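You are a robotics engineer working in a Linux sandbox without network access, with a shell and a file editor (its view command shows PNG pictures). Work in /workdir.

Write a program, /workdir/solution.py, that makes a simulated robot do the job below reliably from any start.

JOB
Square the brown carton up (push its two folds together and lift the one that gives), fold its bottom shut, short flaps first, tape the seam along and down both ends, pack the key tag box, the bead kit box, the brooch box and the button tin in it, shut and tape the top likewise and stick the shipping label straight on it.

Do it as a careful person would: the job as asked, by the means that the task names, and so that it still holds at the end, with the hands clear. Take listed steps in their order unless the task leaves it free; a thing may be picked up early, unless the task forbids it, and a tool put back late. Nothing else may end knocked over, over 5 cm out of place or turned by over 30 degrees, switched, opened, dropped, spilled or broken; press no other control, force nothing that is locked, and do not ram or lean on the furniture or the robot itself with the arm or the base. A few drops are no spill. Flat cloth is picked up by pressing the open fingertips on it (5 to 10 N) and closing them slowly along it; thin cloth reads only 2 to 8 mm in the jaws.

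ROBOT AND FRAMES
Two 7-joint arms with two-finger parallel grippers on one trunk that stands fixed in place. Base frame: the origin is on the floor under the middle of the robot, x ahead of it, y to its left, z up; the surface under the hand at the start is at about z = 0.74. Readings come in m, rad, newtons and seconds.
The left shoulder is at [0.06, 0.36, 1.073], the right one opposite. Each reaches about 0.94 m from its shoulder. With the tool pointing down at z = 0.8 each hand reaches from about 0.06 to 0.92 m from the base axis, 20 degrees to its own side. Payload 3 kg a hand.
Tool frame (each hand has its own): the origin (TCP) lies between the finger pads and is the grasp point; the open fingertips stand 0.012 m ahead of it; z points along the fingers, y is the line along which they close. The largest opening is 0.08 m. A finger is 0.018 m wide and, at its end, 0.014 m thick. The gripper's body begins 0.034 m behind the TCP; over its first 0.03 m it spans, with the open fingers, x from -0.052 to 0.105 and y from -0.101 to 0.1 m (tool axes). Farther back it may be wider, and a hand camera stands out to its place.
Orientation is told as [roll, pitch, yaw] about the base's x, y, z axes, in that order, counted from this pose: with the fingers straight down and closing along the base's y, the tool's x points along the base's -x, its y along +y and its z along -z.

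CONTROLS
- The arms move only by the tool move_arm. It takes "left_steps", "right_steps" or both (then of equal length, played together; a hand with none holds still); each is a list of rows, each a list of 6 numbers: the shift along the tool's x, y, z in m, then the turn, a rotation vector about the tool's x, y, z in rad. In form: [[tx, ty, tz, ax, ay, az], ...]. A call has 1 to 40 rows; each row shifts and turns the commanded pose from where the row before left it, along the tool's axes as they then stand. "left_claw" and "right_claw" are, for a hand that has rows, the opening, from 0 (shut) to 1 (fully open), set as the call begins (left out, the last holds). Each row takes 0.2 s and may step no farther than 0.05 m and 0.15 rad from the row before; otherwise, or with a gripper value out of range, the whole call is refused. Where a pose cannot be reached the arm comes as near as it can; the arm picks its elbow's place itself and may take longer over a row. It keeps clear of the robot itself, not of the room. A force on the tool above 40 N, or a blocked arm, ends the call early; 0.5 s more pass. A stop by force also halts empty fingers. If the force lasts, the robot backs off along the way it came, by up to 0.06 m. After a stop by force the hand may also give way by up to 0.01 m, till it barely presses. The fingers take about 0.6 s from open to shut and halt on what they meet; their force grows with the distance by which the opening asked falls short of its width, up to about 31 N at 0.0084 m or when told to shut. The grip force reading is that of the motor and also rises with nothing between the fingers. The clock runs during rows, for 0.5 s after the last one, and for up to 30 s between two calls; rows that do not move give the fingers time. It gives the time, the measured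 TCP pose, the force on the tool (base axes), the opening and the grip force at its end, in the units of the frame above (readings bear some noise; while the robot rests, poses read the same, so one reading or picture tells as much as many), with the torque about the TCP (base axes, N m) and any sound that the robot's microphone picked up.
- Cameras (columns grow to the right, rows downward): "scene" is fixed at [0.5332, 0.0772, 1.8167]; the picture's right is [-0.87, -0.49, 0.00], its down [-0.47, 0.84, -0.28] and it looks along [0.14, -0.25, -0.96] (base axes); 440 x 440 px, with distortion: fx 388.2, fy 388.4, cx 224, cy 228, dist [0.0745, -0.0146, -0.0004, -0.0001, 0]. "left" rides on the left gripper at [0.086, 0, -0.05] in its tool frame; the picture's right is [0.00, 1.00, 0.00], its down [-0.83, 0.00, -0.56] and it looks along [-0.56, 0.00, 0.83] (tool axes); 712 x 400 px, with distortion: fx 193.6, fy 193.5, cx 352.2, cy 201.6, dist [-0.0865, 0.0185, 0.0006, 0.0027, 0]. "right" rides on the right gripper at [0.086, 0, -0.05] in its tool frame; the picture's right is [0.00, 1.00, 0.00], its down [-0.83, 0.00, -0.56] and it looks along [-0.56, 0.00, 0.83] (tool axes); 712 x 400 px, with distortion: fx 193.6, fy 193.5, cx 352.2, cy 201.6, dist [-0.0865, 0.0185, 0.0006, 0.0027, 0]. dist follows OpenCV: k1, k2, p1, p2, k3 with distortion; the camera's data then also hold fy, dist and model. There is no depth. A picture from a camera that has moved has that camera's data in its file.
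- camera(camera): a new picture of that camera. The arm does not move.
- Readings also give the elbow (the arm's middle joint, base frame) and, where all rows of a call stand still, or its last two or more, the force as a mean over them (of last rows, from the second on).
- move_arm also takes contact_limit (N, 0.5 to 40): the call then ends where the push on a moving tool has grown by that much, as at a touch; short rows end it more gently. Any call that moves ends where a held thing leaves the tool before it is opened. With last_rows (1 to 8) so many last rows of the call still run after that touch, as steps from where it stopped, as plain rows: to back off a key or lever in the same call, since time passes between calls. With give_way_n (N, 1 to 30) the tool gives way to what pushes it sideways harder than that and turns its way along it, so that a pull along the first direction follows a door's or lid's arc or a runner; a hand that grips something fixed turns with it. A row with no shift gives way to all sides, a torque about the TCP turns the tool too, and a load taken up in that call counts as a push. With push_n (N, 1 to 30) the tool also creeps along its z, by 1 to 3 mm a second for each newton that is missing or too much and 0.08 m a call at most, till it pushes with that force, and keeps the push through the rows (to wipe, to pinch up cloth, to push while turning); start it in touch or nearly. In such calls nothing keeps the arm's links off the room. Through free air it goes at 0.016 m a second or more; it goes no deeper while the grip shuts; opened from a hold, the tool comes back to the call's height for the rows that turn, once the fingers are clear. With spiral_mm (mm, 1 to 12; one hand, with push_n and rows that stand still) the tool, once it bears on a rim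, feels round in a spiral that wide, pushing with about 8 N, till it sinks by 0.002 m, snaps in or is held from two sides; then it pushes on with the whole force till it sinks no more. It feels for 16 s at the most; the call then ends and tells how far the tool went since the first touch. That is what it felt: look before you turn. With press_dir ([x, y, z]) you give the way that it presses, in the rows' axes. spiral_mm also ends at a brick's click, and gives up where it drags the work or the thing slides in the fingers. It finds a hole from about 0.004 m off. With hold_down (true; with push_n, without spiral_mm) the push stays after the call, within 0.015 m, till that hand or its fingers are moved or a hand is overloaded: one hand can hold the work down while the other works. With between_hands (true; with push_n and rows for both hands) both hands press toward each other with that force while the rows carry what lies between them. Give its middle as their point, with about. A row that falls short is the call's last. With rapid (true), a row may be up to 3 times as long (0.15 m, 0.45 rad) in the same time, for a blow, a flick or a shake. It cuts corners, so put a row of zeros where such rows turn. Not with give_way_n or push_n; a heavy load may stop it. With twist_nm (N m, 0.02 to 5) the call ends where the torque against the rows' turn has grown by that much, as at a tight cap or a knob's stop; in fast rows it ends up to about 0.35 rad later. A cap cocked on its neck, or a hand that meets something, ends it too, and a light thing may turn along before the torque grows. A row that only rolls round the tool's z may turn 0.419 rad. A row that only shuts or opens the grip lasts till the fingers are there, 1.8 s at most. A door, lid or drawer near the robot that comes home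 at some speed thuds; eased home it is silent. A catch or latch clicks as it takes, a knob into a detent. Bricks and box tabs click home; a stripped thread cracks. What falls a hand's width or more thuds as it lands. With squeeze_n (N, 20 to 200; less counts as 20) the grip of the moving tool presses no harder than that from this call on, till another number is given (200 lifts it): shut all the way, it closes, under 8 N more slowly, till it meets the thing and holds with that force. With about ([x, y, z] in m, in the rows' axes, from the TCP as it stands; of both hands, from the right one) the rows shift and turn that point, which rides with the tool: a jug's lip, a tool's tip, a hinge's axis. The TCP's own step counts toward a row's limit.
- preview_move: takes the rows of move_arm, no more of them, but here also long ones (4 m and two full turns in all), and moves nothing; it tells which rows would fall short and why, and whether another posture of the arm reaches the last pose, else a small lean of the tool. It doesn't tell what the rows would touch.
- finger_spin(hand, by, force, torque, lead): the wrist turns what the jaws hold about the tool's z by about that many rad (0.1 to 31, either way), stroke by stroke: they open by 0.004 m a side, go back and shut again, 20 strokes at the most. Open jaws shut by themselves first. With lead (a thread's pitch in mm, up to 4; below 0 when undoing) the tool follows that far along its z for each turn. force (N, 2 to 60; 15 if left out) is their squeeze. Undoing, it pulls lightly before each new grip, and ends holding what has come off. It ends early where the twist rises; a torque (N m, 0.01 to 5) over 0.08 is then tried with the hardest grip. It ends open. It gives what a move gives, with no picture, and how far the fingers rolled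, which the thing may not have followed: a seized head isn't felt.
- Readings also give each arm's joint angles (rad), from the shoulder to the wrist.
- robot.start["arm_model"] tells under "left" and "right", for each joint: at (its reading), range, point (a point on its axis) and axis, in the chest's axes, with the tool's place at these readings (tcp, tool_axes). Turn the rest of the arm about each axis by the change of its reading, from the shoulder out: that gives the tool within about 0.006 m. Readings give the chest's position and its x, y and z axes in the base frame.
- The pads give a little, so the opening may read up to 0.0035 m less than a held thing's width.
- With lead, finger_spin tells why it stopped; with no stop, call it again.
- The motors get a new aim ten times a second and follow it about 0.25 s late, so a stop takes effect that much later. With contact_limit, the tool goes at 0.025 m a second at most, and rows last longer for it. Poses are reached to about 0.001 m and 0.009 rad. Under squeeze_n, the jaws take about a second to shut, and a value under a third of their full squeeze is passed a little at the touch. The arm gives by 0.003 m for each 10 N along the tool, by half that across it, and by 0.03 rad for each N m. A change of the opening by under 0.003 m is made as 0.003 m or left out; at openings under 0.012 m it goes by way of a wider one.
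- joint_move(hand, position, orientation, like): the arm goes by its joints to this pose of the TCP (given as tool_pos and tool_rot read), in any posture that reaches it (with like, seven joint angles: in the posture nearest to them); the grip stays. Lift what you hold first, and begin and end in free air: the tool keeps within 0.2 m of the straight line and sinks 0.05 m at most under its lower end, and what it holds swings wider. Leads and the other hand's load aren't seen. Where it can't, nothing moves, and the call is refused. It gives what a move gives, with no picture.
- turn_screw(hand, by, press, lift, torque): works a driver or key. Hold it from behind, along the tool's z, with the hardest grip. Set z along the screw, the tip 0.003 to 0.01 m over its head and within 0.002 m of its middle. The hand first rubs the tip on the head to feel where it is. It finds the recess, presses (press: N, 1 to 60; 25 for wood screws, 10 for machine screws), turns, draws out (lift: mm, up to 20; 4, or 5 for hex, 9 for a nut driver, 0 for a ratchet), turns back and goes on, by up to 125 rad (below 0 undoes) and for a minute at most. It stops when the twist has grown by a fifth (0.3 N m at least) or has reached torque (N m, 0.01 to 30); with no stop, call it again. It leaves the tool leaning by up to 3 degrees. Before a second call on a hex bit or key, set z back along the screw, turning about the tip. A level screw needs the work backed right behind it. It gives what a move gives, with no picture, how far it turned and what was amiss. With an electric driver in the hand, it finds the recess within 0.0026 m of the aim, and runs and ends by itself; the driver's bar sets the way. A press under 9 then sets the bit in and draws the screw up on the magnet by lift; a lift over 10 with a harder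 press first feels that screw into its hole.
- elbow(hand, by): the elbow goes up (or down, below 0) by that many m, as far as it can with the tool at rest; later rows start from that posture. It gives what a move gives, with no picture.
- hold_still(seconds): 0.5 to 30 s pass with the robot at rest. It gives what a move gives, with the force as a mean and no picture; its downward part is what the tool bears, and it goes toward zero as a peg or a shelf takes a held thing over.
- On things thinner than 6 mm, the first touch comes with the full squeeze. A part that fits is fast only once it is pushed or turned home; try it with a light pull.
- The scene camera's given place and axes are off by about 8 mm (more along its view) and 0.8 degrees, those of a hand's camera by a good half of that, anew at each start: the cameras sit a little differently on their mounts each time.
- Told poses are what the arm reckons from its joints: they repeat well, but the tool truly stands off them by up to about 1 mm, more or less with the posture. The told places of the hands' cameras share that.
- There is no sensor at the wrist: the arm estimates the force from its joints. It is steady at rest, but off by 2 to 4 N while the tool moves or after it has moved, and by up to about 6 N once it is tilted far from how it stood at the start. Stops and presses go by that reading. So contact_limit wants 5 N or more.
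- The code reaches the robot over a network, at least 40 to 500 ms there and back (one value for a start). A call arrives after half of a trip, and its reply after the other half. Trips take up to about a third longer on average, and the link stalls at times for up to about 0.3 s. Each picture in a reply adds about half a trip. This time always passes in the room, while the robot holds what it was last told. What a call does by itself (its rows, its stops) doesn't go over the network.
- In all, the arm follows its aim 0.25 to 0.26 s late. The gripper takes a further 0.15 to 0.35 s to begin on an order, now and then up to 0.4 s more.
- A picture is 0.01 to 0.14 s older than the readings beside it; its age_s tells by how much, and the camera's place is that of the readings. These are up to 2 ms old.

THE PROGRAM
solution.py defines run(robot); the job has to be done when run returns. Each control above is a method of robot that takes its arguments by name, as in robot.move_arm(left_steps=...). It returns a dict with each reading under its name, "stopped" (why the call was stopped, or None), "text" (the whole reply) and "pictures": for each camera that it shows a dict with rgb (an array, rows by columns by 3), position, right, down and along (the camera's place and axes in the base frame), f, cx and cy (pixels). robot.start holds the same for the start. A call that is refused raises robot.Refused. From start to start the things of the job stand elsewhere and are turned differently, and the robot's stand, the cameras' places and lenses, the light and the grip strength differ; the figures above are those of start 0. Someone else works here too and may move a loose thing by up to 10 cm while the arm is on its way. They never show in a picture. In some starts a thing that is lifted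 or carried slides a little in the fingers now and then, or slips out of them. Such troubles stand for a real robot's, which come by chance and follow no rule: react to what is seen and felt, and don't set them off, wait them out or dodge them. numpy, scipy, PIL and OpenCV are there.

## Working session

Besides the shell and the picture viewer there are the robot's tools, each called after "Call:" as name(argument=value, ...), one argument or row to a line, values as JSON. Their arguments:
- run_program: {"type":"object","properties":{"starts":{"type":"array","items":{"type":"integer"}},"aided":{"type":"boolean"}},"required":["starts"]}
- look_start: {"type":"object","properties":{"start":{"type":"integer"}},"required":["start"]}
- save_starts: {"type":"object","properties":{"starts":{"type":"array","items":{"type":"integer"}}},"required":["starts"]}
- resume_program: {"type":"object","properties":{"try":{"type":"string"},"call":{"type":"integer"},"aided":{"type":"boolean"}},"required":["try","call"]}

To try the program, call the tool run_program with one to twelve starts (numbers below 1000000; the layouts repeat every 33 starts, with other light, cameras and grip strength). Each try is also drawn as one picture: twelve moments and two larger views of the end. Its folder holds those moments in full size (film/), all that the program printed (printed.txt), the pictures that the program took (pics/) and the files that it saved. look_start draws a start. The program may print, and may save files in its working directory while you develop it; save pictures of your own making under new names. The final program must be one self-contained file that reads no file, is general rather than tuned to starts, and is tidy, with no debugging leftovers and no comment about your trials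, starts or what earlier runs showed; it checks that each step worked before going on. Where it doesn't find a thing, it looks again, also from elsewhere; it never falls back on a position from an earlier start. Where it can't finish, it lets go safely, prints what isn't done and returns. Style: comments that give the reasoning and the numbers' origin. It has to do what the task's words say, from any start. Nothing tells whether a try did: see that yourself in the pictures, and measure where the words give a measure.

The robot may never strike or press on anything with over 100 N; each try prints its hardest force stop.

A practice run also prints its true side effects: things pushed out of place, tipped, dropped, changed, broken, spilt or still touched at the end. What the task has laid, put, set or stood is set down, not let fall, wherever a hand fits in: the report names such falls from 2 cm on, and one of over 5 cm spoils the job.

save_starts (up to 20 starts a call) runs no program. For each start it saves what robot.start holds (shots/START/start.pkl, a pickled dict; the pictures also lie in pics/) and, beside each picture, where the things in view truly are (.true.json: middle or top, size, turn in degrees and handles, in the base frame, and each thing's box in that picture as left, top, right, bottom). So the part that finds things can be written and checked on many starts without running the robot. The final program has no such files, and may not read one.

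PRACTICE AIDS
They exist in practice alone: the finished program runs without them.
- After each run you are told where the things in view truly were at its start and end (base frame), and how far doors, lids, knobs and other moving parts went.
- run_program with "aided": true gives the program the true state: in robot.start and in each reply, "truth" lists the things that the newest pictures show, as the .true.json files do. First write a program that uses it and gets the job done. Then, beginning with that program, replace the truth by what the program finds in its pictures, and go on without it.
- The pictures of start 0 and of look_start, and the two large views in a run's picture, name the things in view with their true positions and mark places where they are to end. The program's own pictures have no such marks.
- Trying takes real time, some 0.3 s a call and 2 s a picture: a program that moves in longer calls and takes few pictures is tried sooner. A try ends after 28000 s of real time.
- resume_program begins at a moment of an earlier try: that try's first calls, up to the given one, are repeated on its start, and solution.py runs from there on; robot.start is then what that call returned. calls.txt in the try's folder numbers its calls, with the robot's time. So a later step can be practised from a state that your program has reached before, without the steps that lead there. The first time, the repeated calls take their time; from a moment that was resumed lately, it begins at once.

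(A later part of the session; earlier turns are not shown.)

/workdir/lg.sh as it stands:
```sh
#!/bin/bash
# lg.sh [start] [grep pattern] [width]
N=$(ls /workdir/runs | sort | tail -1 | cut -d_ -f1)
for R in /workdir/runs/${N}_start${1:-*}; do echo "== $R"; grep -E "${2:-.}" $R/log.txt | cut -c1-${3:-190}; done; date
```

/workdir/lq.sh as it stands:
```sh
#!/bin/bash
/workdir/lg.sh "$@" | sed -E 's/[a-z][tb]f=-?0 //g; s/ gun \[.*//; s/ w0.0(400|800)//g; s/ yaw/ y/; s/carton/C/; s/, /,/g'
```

Call:
resume_program(
  try="075_start15",
  call=205,
  aided=true,
)

```text
start 15: the program ran to its end; ended at 479 s after 46 calls; force stops 0; side effects: none; picture: runs/082_start15/film.png
truly, at the start (base frame, m): brown carton middle [0.623, -0.202, 0.742], turned -93.0 degrees; key tag box middle [0.573, 0.063, 0.754], turned 80.0 degrees; brown carton inside top [0.578, -0.2, 0.818], turned -93.0 degrees; bead kit box middle [0.567, 0.178, 0.757], turned 12.0 degrees; brooch box middle [0.735, 0.208, 0.756], turned -22.0 degrees; button tin middle [0.725, 0.06, 0.754], turned 59.0 degrees; shipping label middle [0.835, 0.037, 0.815], turned -117.0 degrees; brown carton left wall middle [0.624, -0.167, 0.748], turned to 2.0 degrees (shut 90.0, open 0.0); brown carton left bottom flap middle [0.539, -0.163, 0.748], turned to 0.0 degrees (shut 90.0, open 0.0); brown carton front bottom flap middle [0.534, -0.198, 0.742], turned to 0.0 degrees (shut 90.0, open 0.0); brown carton back wall middle [0.616, -0.351, 0.751], turned to 178.0 degrees (shut 90.0, open 0.0); brown carton left top flap middle [0.709, -0.17, 0.748], turned to 0.0 degrees (shut 90.0, open 0.0); brown carton front top flap middle [0.711, -0.205, 0.742], turned to 0.0 degrees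 (shut 90.0, open 0.0); brown carton back bottom flap middle [0.527, -0.347, 0.751], turned to 0.0 degrees (shut 90.0, open 0.0); brown carton back top flap middle [0.705, -0.355, 0.751], turned to 0.0 degrees (shut 90.0, open 0.0); brown carton right wall middle [0.614, -0.387, 0.744], turned to 2.0 degrees (shut 90.0, open 0.0)
truly, at the end (base frame, m): brown carton middle [0.573, -0.258, 0.792], turned 93.0 degrees; key tag box middle [0.573, 0.063, 0.754], turned 80.0 degrees; brown carton inside top [0.649, -0.254, 0.748], turned 93.0 degrees; bead kit box middle [0.567, 0.178, 0.757], turned 12.0 degrees; brooch box middle [0.735, 0.208, 0.756], turned -22.0 degrees; button tin middle [0.725, 0.06, 0.754], turned 59.0 degrees; shipping label middle [0.835, 0.037, 0.815], turned -117.0 degrees; brown carton left top flap middle [0.655, -0.363, 0.877], turned to -0.0 degrees (shut 90.0, open 0.0); brown carton front top flap middle [0.573, -0.258, 0.881], turned to 0.7 degrees (shut 90.0, open 0.0)
truly, parts that move: brown carton left wall turns from 90 (shut) to 0 (open) degrees: 2 at the start, 2 to 88 on the way, 88 at the end; brown carton left bottom flap turns from 90 (shut) to 0 (open) degrees: 0 at the start, 0 to 90 on the way, 89.9 at the end; brown carton front bottom flap turns from 90 (shut) to 0 (open) degrees: 0 at the start, 0 to 90.3 on the way, 90.2 at the end; brown carton back wall turns from 90 (shut) to 0 (open) degrees: 178 at the start, 92 to 178 on the way, 92 at the end; brown carton left top flap turns from 90 (shut) to 0 (open) degrees: 0 at the start, 0 to 0 on the way, -0 at the end; brown carton front top flap turns from 90 (shut) to 0 (open) degrees: 0 at the start, 0 to 0.8 on the way, 0.7 at the end; brown carton back bottom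 flap turns from 90 (shut) to 0 (open) degrees: 0 at the start, 0 to 90.3 on the way, 90.2 at the end; brown carton back top flap turns from 90 (shut) to 0 (open) degrees: 0 at the start, -0.6 to 1 on the way, -0.3 at the end
```

```bash
cd /workdir && ./lq.sh 15 | tail -24 | cut -c1-170
```

```text
#227 t442  L [0.679 -0.123 0.86] F[0.6 13.7 1.4] w0.0352 R [0.685 -0.376 0.861] F[2.3 -11 8.2] w0.0347 
  TRUTH#228  bbf=90 bw=92 fbf=90 lbf=90 lw=88 rbf=90 rw=88 C [0.663,-0.251,0.744] y 92.0 tilt 1
#229 t444  L [0.674 -0.102 0.86] F[-0.2 1.2 -2] w0.0349 R [0.686 -0.396 0.86] F[3.7 0.4 5.3] w0.0349 
#230 t445  L [0.673 -0.082 1.01] F[0.3 1 -1.2] w0.0349 R [0.688 -0.416 1.01] F[4.3 -1.1 3.8] w0.0349 
  TRUTH#231  bbf=90 bw=92 fbf=90 lbf=90 lw=88 rbf=90 rw=88 C [0.661,-0.254,0.742] y 93.0 tilt 0
#232 t447  L [0.673 -0.082 1.1] F[-1.7 3.9 -1.3] w0.0349 
#233 t449 joint_move L [0.615 -0.1 1.1] F[-0.8 2.3 -0.2] w0.0349 q[0.38 0.34 0.17 1.92 2.05 0.99 -0.85] 
#234 t451  R [0.631 -0.403 1.1] F[4.4 -0.3 3] w0.0349 
#235 t453  L [0.615 -0.1 0.862] F[-1.9 2.9 -1.3] w0.0349 R [0.632 -0.404 0.861] F[4.6 -0.6 4.8] w0.0349 
#236 t454  L [0.619 -0.125 0.86] F[-1.1 13.4 0.3] w0.0354 R [0.63 -0.379 0.861] F[5 -12.7 6.3] w0.0349 
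  TRUTH#237  bbf=90 bw=92 fbf=90 lbf=90 lw=88 rbf=90 rw=88 C [0.662,-0.255,0.742] y 92.0 tilt 0
#238 t461  L [0.687 -0.121 0.95] F[-0.1 12.1 -0.6] w0.0352 R [0.696 -0.375 0.95] F[1.8 -10.6 4.3] w0.0352 
  TRUTH#239  bbf=90 bw=92 fbf=90 lbf=90 lw=88 rbf=90 rw=88 C [0.573,-0.256,0.912] y 92.0 tilt 90
#240 t465  L [0.686 -0.121 0.831] F[-0.1 13.4 -1.8] w0.0352 R [0.696 -0.375 0.833] F[1.9 -9.4 4.2] w0.0352 
  TRUTH#241  bbf=90 bw=92 lbf=90 lw=88 rbf=90 rw=88 C [0.573,-0.256,0.794] y 92.0 tilt 90
#242 t467  L [0.683 -0.102 0.833] F[0.8 2.5 -2.5] w0.0349 R [0.698 -0.395 0.832] F[4.7 1 3.9] w0.0349 
#243 t468  L [0.681 -0.082 0.983] F[-1.3 1.4 -3.2] w0.0349 R [0.7 -0.414 0.983] F[4.8 -0.4 3.1] w0.0349 
  TRUTH#244  bw=92 ftf=1 lbf=90 lw=88 rbf=90 rw=88 C [0.573,-0.258,0.792] y 93.0 tilt 90
#245 t469  L [0.681 -0.082 1.101] F[-0.7 2.7 -1.6] w0.0349 
#246 t473 joint_move L [0.4 0.4 1.15] F[-0.3 0.6 0.6] w0.0349 q[0.89 -0.99 -0.71 2.46 -0.58 1.54 0.47] 
#247 t474  R [0.681 -0.407 1.101] F[3.3 -0.1 4.6] w0.0349 
#248 t478 joint_move R [0.4 -0.55 1.15] F[0.6 0.1 2.9] w0.0349 q[0.66 -0.93 -0.85 2.34 -0.64 1.53 0.09] 
  BOX [0.649 -0.254 0.792] -87 ['brown C']
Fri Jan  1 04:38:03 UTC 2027
```

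```bash
cd /workdir; ls; wc -l src/*.py dev/*.py; cat mk.sh lq.sh lg.sh
```

```text
col.py
dev
kk.py
kt.py
last.sh
lay.py
lg.sh
lq.sh
mk.sh
old
pics
plans.py
runs
shots
solution.py
src
start0
tab.py
tmp
v.py
  122 src/a_geom.py
  199 src/b_arm.py
   93 src/d_square.py
   24 dev/aik.py
   23 dev/cam.py
  160 dev/core.py
   17 dev/e1.py
   23 dev/e10.py
   26 dev/e11.py
   18 dev/e12.py
   19 dev/e13.py
   13 dev/e14.py
   21 dev/e15.py
   27 dev/e16.py
   21 dev/e17.py
    9 dev/e18.py
   21 dev/e19.py
   36 dev/e2.py
   13 dev/e20.py
   16 dev/e21.py
   15 dev/e22.py
    9 dev/e23.py
   19 dev/e24.py
    8 dev/e25.py
    8 dev/e26.py
   32 dev/e3.py
   28 dev/e4.py
   36 dev/e5.py
   16 dev/e6.py
   34 dev/e7.py
   17 dev/e8.py
   42 dev/e9.py
   41 dev/hooks.py
   27 dev/kin.py
   36 dev/lib0.py
  174 dev/ph.py
   57 dev/plan.py
   40 dev/x1.py
   40 dev/x2.py
    8 dev/x3.py
   34 dev/x4.py
   28 dev/x5.py
    8 dev/x6.py
   10 dev/x7.py
   15 dev/x8.py
 1683 total
#!/bin/bash
# mk.sh files... : builds solution.py from src and the given dev files
cd /workdir; cat src/*.py dev/hooks.py "$@" > solution.py; python3 -c "import ast;ast.parse(open('solution.py').read())"
#!/bin/bash
/workdir/lg.sh "$@" | sed -E 's/[a-z][tb]f=-?0 //g; s/ gun \[.*//; s/ w0.0(400|800)//g; s/ yaw/ y/; s/carton/C/; s/, /,/g'
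#!/bin/bash
# lg.sh [start] [grep pattern] [width]
N=$(ls /workdir/runs | sort | tail -1 | cut -d_ -f1)
for R in /workdir/runs/${N}_start${1:-*}; do echo "== $R"; grep -E "${2:-.}" $R/log.txt | cut -c1-${3:-190}; done; date
```

```bash
cd /workdir; cat src/a_geom.py src/b_arm.py
```

```text
import cv2
import numpy as np
from scipy import ndimage, optimize
from scipy.spatial.transform import Rotation

# ---------------------------------------------------------------- geometry
# Poses are 4 x 4 matrices, lengths are in metres and angles in degrees unless said otherwise.

UP = np.array([0., 0., 1.])
TABLE = 0.74


class Trouble(Exception):
    """A step did not work and cannot be made good."""


def vec(*values):
    return np.array(values, float)


def unit(v):
    return np.asarray(v, float) / np.linalg.norm(v)


def sind(angle):
    return np.sin(np.radians(angle))


def cosd(angle):
    return np.cos(np.radians(angle))


def heading(v):
    return np.degrees(np.arctan2(v[1], v[0]))


def wrap(angle, period=360):
    return (angle + period / 2) % period - period / 2


def turn(axis, angle):
    return Rotation.from_rotvec(unit(axis) * np.radians(angle)).as_matrix()


def pose(place=(0, 0, 0), rotation=np.eye(3)):
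    T = np.eye(4)
    T[:3, :3], T[:3, 3] = rotation, place
    return T


def level(x, y, z, yaw):
    return pose((x, y, z), turn(UP, yaw))


def inv(T):
    return pose(-T[:3, :3].T @ T[:3, 3], T[:3, :3].T)


def at(T, points):
    return np.asarray(points, float) @ T[:3, :3].T + T[:3, 3]


def shifted(T, offset):
    return pose(T[:3, 3] + offset, T[:3, :3])


def raised(T, height):
    return shifted(T, UP * height)


def backed(T, distance):
    """The tool pose T drawn back along its fingers."""
    return T @ pose((0, 0, -distance))


def axes(z, x):
    """The rotation with that z axis whose x axis lies as near to x as it can."""
    z = unit(z)
    x = unit(np.asarray(x, float) - np.dot(x, z) * z)
    return np.column_stack([x, np.cross(z, x), z])


def placed(point, rotation, local):
    """The pose with that rotation which brings its own point `local` to `point`."""
    return pose(np.asarray(point, float) - rotation @ np.asarray(local, float), rotation)


def about(point, axis, angle):
    return placed(point, turn(axis, angle), point)


def angle_between(A, B):
    return np.degrees(np.arccos(np.clip((np.trace(A[:3, :3].T @ B[:3, :3]) - 1) / 2, -1, 1)))


def distance(A, B):
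    return np.linalg.norm(A[:3, 3] - B[:3, 3])


def blend(A, B, share):
    spin = Rotation.from_matrix(A[:3, :3].T @ B[:3, :3]).as_rotvec()
    return pose(A[:3, 3] + share * (B[:3, 3] - A[:3, 3]),
                A[:3, :3] @ Rotation.from_rotvec(spin * share).as_matrix())


def pieces(A, B, step, spin):
    return max(1, int(np.ceil(max(distance(A, B) / step, angle_between(A, B) / spin) - 1e-3)))


def densify(path, step=0.02, spin=4):
    dense = [path[0]]
    for A, B in zip(path, path[1:]):
        n = pieces(A, B, step, spin)
        dense += [blend(A, B, (i + 1) / n) for i in range(n)]
    return dense


def sweep(first, last, step):
    """Values from first to last, both included, no farther apart than step."""
    return np.linspace(first, last, max(1, int(np.ceil(abs(last - first) / step - 1e-6))) + 1)


# ---------------------------------------------------------------- the arms
# The rows of move_arm are followed by the least joint motion, so where the joints end up depends on
# the posture that a path is begun in. Paths are therefore rehearsed on this model of the arm (link
# lengths and ranges as in robot.start["arm_model"], the ranges less 0.035 rad that the arm keeps off).

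HANDS = ('left', 'right')
DOWN = np.diag([-1., 1., -1.])          # the tool's axes at orientation [0, 0, 0]
JOINT_LOW = vec(-2.862, -1.728, -2.862, 0.105, -2.862, -0.576, -3.648)
JOINT_HIGH = vec(2.862, 1.728, 2.862, 3.037, 2.862, 3.124, 2.077)
SHOULDER = {'left': vec(0.06, 0.36, 1.073), 'right': vec(0.06, -0.36, 1.073)}
MIRROR = {'left': vec(-1, 1, -1, 1, -1, 1, -1), 'right': np.ones(7)}
LINKS = np.array([(0, 0, 0), (0, 0, 0), (0, 0, 0.316), (0.0825, 0, 0), (-0.0825, 0, 0.384), (0, 0, 0),
                  (-0.088, 0, 0.107)])
FLANGE = 0.1                            # from the last joint to the TCP
SAFE_HEIGHT = 1.1                       # a hand is clear of all that stands on the table from here up


def spins(k, angles):
    """Rotations about the coordinate axis k by an array of angles in rad."""
    i, j = (k + 1) % 3, (k + 2) % 3
    R = np.zeros(np.shape(angles) + (3, 3))
    R[..., k, k] = 1
    R[..., i, i] = R[..., j, j] = np.cos(angles)
    R[..., j, i] = np.sin(angles)
    R[..., i, j] = -np.sin(angles)
    return R


def chain(hand, Q):
    """For postures Q (n x 7): the tool's axes and place, and each joint's place and axis."""
    R, p = np.eye(3)[None], np.tile(SHOULDER[hand], (len(Q), 1))
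    places, directions = [], []
    for i in range(7):
        k = 1 if i % 2 else 2
        p = p + R @ LINKS[i]
        R = R @ spins(k, Q[:, i] * MIRROR[hand][i])
        places.append(p)
        directions.append(R[:, :, k] * MIRROR[hand][i])
    return R, p + R[:, :, 2] * FLANGE, np.stack(places, 1), np.stack(directions, 1)


def postures(hand, T, samples=48):
    """Postures that reach T: the last joint is sampled and the other six follow in closed form."""
    q7 = np.tile(np.linspace(JOINT_LOW[6], JOINT_HIGH[6], samples), 2)
    branch = np.repeat([1., -1.], samples)
    R6 = T[:3, :3] @ spins(2, -q7 * MIRROR[hand][6])
    reach = SHOULDER[hand] - T[:3, 3] + R6 @ (LINKS[6] + UP * FLANGE)
    upper, fore = LINKS[2] + LINKS[3], LINKS[4]
    a, b = np.linalg.norm(upper), np.linalg.norm(fore)
    with np.errstate(invalid='ignore'):
        q4 = (np.pi - np.arccos((a * a + b * b - (reach * reach).sum(1)) / (2 * a * b))
              + np.arctan2(upper[0], upper[2]) + np.arctan2(-fore[0], fore[2]))
        v4 = spins(1, -q4) @ -upper - fore
        v6 = np.einsum('nji,nj->ni', R6, reach)
        q6 = np.arctan2(-v6[:, 0], v6[:, 2]) + branch * np.arccos(v4[:, 2] / np.hypot(v6[:, 0], v6[:, 2]))
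    q6 = wrap(q6 - 1.3, 2 * np.pi) + 1.3
    u = np.einsum('nij,nj->ni', spins(1, q6), v6)
    q5 = wrap(np.arctan2(v4[:, 1], v4[:, 0]) - np.arctan2(u[:, 1], u[:, 0]), 2 * np.pi)
    S = R6 @ spins(1, -q6) @ spins(2, -q5) @ spins(1, -q4)
    Q = np.vstack([np.c_[np.arctan2(s * S[:, 1, 2], s * S[:, 0, 2]), s * np.arccos(np.clip(S[:, 2, 2], -1, 1)),
                         np.arctan2(s * S[:, 2, 1], -s * S[:, 2, 0]), q4, q5, q6, q7 * MIRROR[hand][6]]
                   for s in (1, -1)]) * MIRROR[hand]
    return Q[np.isfinite(Q).all(1)]


def freedom(Q, places):
    """What is left of each range, in rad, and of the room round elbow and wrist (0.2 m count as 1 rad)."""
    left = np.minimum(Q - JOINT_LOW, JOINT_HIGH - Q)
    left[:, 3] = np.minimum(left[:, 3], Q[:, 3] - 0.6)      # the arm is straight at 0.47 rad
    elbow, wrist = places[:, 3], places[:, 4]
    return np.c_[left, 5 * (np.hypot(elbow[:, 0], elbow[:, 1]) - 0.2), 5 * (elbow[:, 2] - 0.88),
                 5 * (wrist[:, 2] - 0.82), 5 * (np.hypot(wrist[:, 0], wrist[:, 1]) - 0.25)]


def follow(hand, Q, path):
    """Yields postures, joint places and freedoms along the path as the arm would go it from each of Q."""
    Q = np.array(Q, float).reshape(-1, 7)
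    for T in densify(path):
        before = Q
        for _ in range(2):
            R, p, places, directions = chain(hand, Q)
            D = T[:3, :3] @ R.transpose(0, 2, 1)
            error = np.c_[T[:3, 3] - p, 0.15 * (D[:, 2, 1] - D[:, 1, 2]), 0.15 * (D[:, 0, 2] - D[:, 2, 0]),
                          0.15 * (D[:, 1, 0] - D[:, 0, 1])]
            J = np.concatenate([np.cross(directions, p[:, None] - places), 0.3 * directions], 2)
            Q = Q + (J @ np.linalg.solve(J.transpose(0, 2, 1) @ J + 2.5e-5 * np.eye(6), error[..., None]))[..., 0]
        # Near a singular posture the joints race or the tool falls behind; both count as lost freedom.
        yield Q, places, np.c_[freedom(Q, places), 2 * (0.5 - np.abs(Q - before).max(1)),
                               1 - 250 * np.linalg.norm(error, axis=1)]


def rehearse(hand, Q, path):
    """The least freedom along the path for each starting posture; below 0 the path is not followed."""
    return np.min([free.min(1) for _, _, free in follow(hand, Q, path)], 0)


def best_posture(hand, path):
    """The posture to begin the path in, with its least freedom."""
    Q = postures(hand, path[0])
    Q = Q[freedom(Q, chain(hand, Q)[2]).min(1) > -0.1]
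    if not len(Q):
        return None, -9.
    least = rehearse(hand, Q, path)
    return Q[least.argmax()], least.max()


class Arms:
    """Moves the hands along paths of absolute poses and keeps the newest readings."""

    def __init__(self, robot):
        self.robot, self.now = robot, robot.start
        self.aim = {hand: self.measured(hand) for hand in HANDS}

    def measured(self, hand):
        tilt = Rotation.from_euler('xyz', self.now[hand + '_tool_rot']).as_matrix()
        return pose(self.now[hand + '_tool_pos'], tilt @ DOWN)

    def force(self, hand):
        return np.array(self.now[hand + '_contact_force'])

    def width(self, hand):
        return self.now[hand + '_width']

    def joints(self, hand):
        return np.array(self.now[hand + '_joint angles'])

    def move(self, paths, step=0.04, spin=7, opening=None, dwell=0, **options):
        """Takes each hand of `paths` through its poses, in step with the other, in rows of at most `step`
        and `spin`. Returns whether a touch that was asked for ended the move."""
        paths = {hand: [path] if isinstance(path, np.ndarray) else path for hand, path in paths.items()}
        dense = {hand: [self.aim[hand]] for hand in paths}
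        for goals in zip(*paths.values()):
            n = max(pieces(dense[hand][-1], goal, step, spin) for hand, goal in zip(paths, goals))
            for hand, goal in zip(paths, goals):
                begin = dense[hand][-1]
                dense[hand] += [blend(begin, goal, (i + 1) / n) for i in range(n)]
        dense = {hand: path + [path[-1]] * dwell for hand, path in dense.items()}
        claws = {hand + '_claw': float(np.clip(gap / 0.08, 0, 1)) for hand, gap in (opening or {}).items()}
        for first in range(0, len(next(iter(dense.values()))) - 1, 40):
            part = {hand: path[first:first + 41] for hand, path in dense.items()}
            steps = {hand + '_steps': [self.row(A, B) for A, B in zip(path, path[1:])] for hand, path in part.items()}
            self.now = self.robot.move_arm(**steps, **claws, **options)
            claws = {}
            stopped = self.now['stopped']
            for hand, path in part.items():
                # The arm gives 0.3 mm a newton; what lies beyond twice that was not reached.
                slack = 0.006 + np.linalg.norm(self.force(hand)) / 1500
                if distance(self.measured(hand), path[-1]) > slack or angle_between(self.measured(hand), path[-1]) > 4:
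                    stopped = stopped or 'the %s hand fell short' % hand
            for hand, path in part.items():
                self.aim[hand] = self.measured(hand) if stopped else path[-1]
            if stopped and 'contact_limit' in options and self.now['stopped']:
                return True
            if stopped:
                raise Trouble(stopped)
        return False

    @staticmethod
    def row(A, B):
        D = inv(A) @ B
        return [float(v) for v in (*D[:3, 3], *Rotation.from_matrix(D[:3, :3]).as_rotvec())]

    def grip(self, opening, **options):
        self.move({hand: self.aim[hand] for hand in opening}, opening=opening, **options)

    def swing(self, hand, T, posture):
        """Goes to T in the given posture, by the joints."""
        orientation = Rotation.from_matrix(T[:3, :3] @ DOWN).as_euler('xyz')
        self.now = self.robot.joint_move(hand=hand, position=T[:3, 3].tolist(), orientation=orientation.tolist(),
                                         like=posture.tolist())
        self.aim[hand] = T
        if self.now['stopped'] or distance(self.measured(hand), T) > 0.01:
            self.aim[hand] = self.measured(hand)
            raise Trouble(self.now['stopped'] or 'the %s hand fell short' % hand)

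    @staticmethod
    def overhead(hand, T):
        """The pose from which T is come down on: at a safe height, and no farther out than is easily reached."""
        wrist = at(T, (0, 0, -0.2)) + UP * max(0., SAFE_HEIGHT - T[2, 3])
        out = (wrist - SHOULDER[hand]) * (1, 1, 0)
        excess = max(0., np.linalg.norm(out) - np.sqrt(max(0.68 ** 2 - (wrist[2] - SHOULDER[hand][2]) ** 2, 0.1)))
        return shifted(T, wrist - at(T, (0, 0, -0.2)) - excess * unit(out))

    def easiest(self, hand, paths):
        """The number of that path which leaves the arm most freedom."""
        return int(np.argmax([best_posture(hand, [self.overhead(hand, path[0])] + path)[1] for path in paths]))

    def prepare(self, hand, path):
        """Brings a free hand over the beginning of a path, in a posture that can go all of it."""
        way = [self.overhead(hand, self.aim[hand]), self.overhead(hand, path[0])]
        direct = rehearse(hand, self.joints(hand), [self.aim[hand]] + way + path)[0]
        posture, best = (None, direct) if direct > 0.45 else best_posture(hand, way[1:] + path)
        if direct > best - 0.15:
            self.move({hand: way})
        else:
            self.move({hand: way[0]})
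            self.swing(hand, way[1], posture)
```

```bash
cd /workdir; cat src/d_square.py dev/hooks.py
```

```text
# ---------------------------------------------------------------- the carton
# The flat carton's frame lies on the table under its middle: x runs from the fold that gives when it
# is lifted to the other fold, y toward the top flaps. The box's frame lies in its middle: x runs
# along the seam toward the right hand, z toward the flaps that are up.

LEN, WID, HGT, FLAP, CARD = 0.22, 0.15, 0.101, 0.075, 0.0035
END, SIDE, TOP = LEN / 2 + CARD, WID / 2 + CARD, HGT / 2 + CARD     # outer faces, from the box's middle
TIP = vec(-0.009, 0, 0.012)             # the fingertips' edge on the side away from the camera


def together(stages):
    """Turns a list of poses for both hands into a path for each hand."""
    return {hand: [stage[hand] for stage in stages] for hand in stages[0]}


def fold_poses(flat, angle, press, rise=0., down=0.):
    """The hands on the two folds when the tube is open by `angle` and its lower wall rises by `rise`
    toward the left. They press `press` into the folds, and the right hand `down` along its wall."""
    span = LEN + 0.002
    foot = vec(span / 2 - WID / 2 * cosd(min(angle, 90)), 0, CARD)      # keeps the tube's middle in place
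    wall = vec(cosd(angle - rise), 0, sind(angle - rise))
    left_fold = foot + span * vec(-cosd(rise), 0, sind(rise))
    right_fold = foot + (WID - down) * wall
    # The left hand leans back before the rising wall, but keeps its camera higher than the goods. In the
    # end the wall lies against the hand's body, 0.043 m beside and 0.057 m behind the fingertips.
    back = np.clip(angle - 50, 0, 20)
    height = 0.018 * sind(back) + np.interp(angle, (45, 70), (0, 0.012))
    slope = cosd(angle) / sind(angle) if angle > 45 else 1.
    body = (height + 0.043 * sind(back) + 0.057 * cosd(back)) * slope - 0.043 * cosd(back) + 0.057 * sind(back)
    left = left_fold + vec(press - CARD * sind(angle) + min(height * slope, body), 0, height - CARD)
    # The right hand leans over the tube and hooks its fingers round the fold, to push it down as well.
    over = np.interp(angle, (35, 75), (0, 44))
    lap = np.interp(angle, (40, 70), (CARD, 0.009))
    right = right_fold + vec(CARD * sind(angle) - press, 0, 0.6 * CARD * sind(over))
    return {'left': flat @ placed(left, axes((sind(back), 0, -cosd(back)), (-1, 0, 0)), TIP),
            'right': flat @ placed(right, axes((sind(over), 0, -cosd(over)), (1, 0, 0)), TIP - (0, 0, lap))}


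def clamp_pose(hand, box, along, press, near):
    """A hand with its open fingertips end-on against its end wall, `along` from the middle toward the box's z,
    where its camera is. Set across the wall's width, the four fingertips also hold the tube square. They
    slip if they lean much, so the wrist is only 10 degrees higher and `near` degrees nearer to the robot."""
    end, camera = (1 if hand == 'right' else -1), box[:3, 2]
    lean = camera @ (10 * UP + near * np.cross(box[:3, 0], UP))
    # At 0.04 m from the middle, the hand's body clears the table while the box lies on its side.
    point = at(box, (end * (END - press + 0.009 * abs(sind(lean))), 0.04, along))
    return placed(point, axes(-end * cosd(lean) * box[:3, 0] - sind(lean) * camera, camera), (0, 0, 0.012))


def quarter_turn(box, goal):
    """The box's way up, round its seam by a quarter turn, and down to `goal`."""
    high = TABLE + np.hypot(SIDE, HGT / 2 + FLAP) + 0.025
    first, last = raised(box, high - box[2, 3]), raised(goal, high - goal[2, 3])
    return [box] + [blend(first, last, share) for share in sweep(0, 1, 1 / 9)] + [goal]


def flap_pose(box, outward, angle, radius, beside=0.):
    """The right hand's fingertips on the flap at the side `outward` when that is folded by `angle`:
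    `radius` from its crease and then `beside` outward. They press by 0.003 m, which is 8 N."""
    outward = vec(*outward, 0)
    along, face = UP * cosd(angle) - outward * sind(angle), outward * cosd(angle) + UP * sind(angle)
    point = outward * (END - CARD / 2, SIDE - CARD / 2, 0) + radius * along + face * CARD / 2 + outward * beside
    point += UP * (HGT / 2 - 0.003)
    if outward[0]:
        # Leaning so, the hand with its camera fits between the upright long flaps down to 0.02 m under the rim.
        return box @ placed(point + (0, 0.012, -CARD), axes((0, sind(22), -cosd(22)), (0, 1, 0)), TIP)
    lean = 15 if outward[1] < 0 else 0      # lifts the camera over the far flap, which is folded first
    return box @ placed(point, axes((0, sind(lean), -cosd(lean)), (0, 1, 0)), (0, 0, TIP[2]))


def spin_pose(hand, frame, reach):
    """A hand with its open fingers against the wall that lies `reach` to its side of the frame. Only their
    flat sides grip, so the right hand stands upright; the left one leans out, to leave the wrists room."""
    end, lean, roll, depth = (1, -2, 8, 0.022) if hand == 'right' else (-1, 25, 20, 0.03)
    rotation = turn((1, 0, 0), roll) @ axes((-end * sind(lean), 0, -cosd(lean)), (end, 0, 0))
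    return frame @ placed((end * reach, 0, TOP - depth), rotation, TIP)


def hold_pose(box, height):
    """The left hand with one finger on each long flap, leaning away from where the gun comes."""
    return box @ placed((-0.09, 0, TOP + height), axes((sind(45), 0, -cosd(45)), UP), TIP)


# The gun's frame lies in its middle: x from the handle to the roller, z up while it lies on the table.
# It is taken next to the roll, where the roller has the least leverage on the grip.
GUN_GRIP = pose((-0.04, -0.0165, 0), axes((sind(28), 0, -cosd(28)), (1, 0, 0)))
ROLLER, ROLLER_RADIUS, GUN_MIDDLE = vec(0.141, -0.05, 0), 0.012, 0.029


def gun_pose(box, x, z, lean):
    """The hand that holds the gun with its roller at x and z of the box, and its handle `lean` ahead."""
    rotation = axes((0, -1, 0), (sind(lean), 0, -cosd(lean)))
    return box @ placed((x, 0, z), rotation, ROLLER) @ GUN_GRIP
import pickle, json, time
LOG=open('log.txt','a')
def fmt(x):
    if isinstance(x,np.ndarray): return '['+' '.join(('%.4f'%v).rstrip('0').rstrip('.') for v in x.ravel())+']'
    if isinstance(x,float): return '%.4g'%x
    return str(x)
def log(*a):
    print(*[fmt(x) for x in a],file=LOG); LOG.flush()
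class Proxy:
    """logs each call"""
    def __init__(s,robot,base=0):
        s.r=robot; s.start=robot.start; s.Refused=robot.Refused; s.n=base; s.truth={}; s.fresh=[]; s.note(robot.start); s.quiet=False
    def note(s,r):
        if r.get('truth') is not None:
            s.fresh=[t['name'].replace('brown carton ','') for t in r['truth']]
            for n,t in zip(s.fresh,r['truth']): s.truth[n]=t
    def __getattr__(s,name):
        def f(**kw):
            try: r=getattr(s.r,name)(**kw)
            except s.Refused as e:
                log('  REFUSED',name,str(e)[:200]); s.n+=1; raise
            s.n+=1
            if name=='camera': s.note(r); return r
            if name=='preview_move': return r
            hs=[h for h in HANDS if h+'_steps' in kw or kw.get('hand')==h]
            out='#%d t%.0f %s'%(s.n,r['time_s'],'' if name=='move_arm' else name)
            for h in hs:
                out+=' %s %s F%s w%.4f'%(h[0].upper(),fmt(np.round(r[h+'_tool_pos'],3)),fmt(np.round(r[h+'_contact_force'],1)),r[h+'_width'])
                if name=='joint_move': out+=' q'+fmt(np.round(r[h+'_joint angles'],2))
            extra=[l for l in r['text'].split('\n') if l and not l.startswith(('time_s','left','right','chest','stops so far'))]
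            log(out,('>> '+' | '.join(extra)[:200]) if extra else '')
            return r
        return f
    def tell(s,c='scene',tag=''):
        s.camera(camera=c); T=s.truth; out=[]
        for n in s.fresh:
            if 'now' in T[n]: out.append('%s=%.0f'%(''.join(w[0] for w in n.split()),T[n]['now']))
        out.sort()
        for n in ('brown carton','red tape gun'):
            if n in s.fresh: out.append('%s %s yaw %s tilt %s'%(n.split()[-1],T[n]['centre'],T[n]['yaw'],T[n]['tilt']))
        log('  TRUTH#%d'%s.n,tag,' '.join(out))
```

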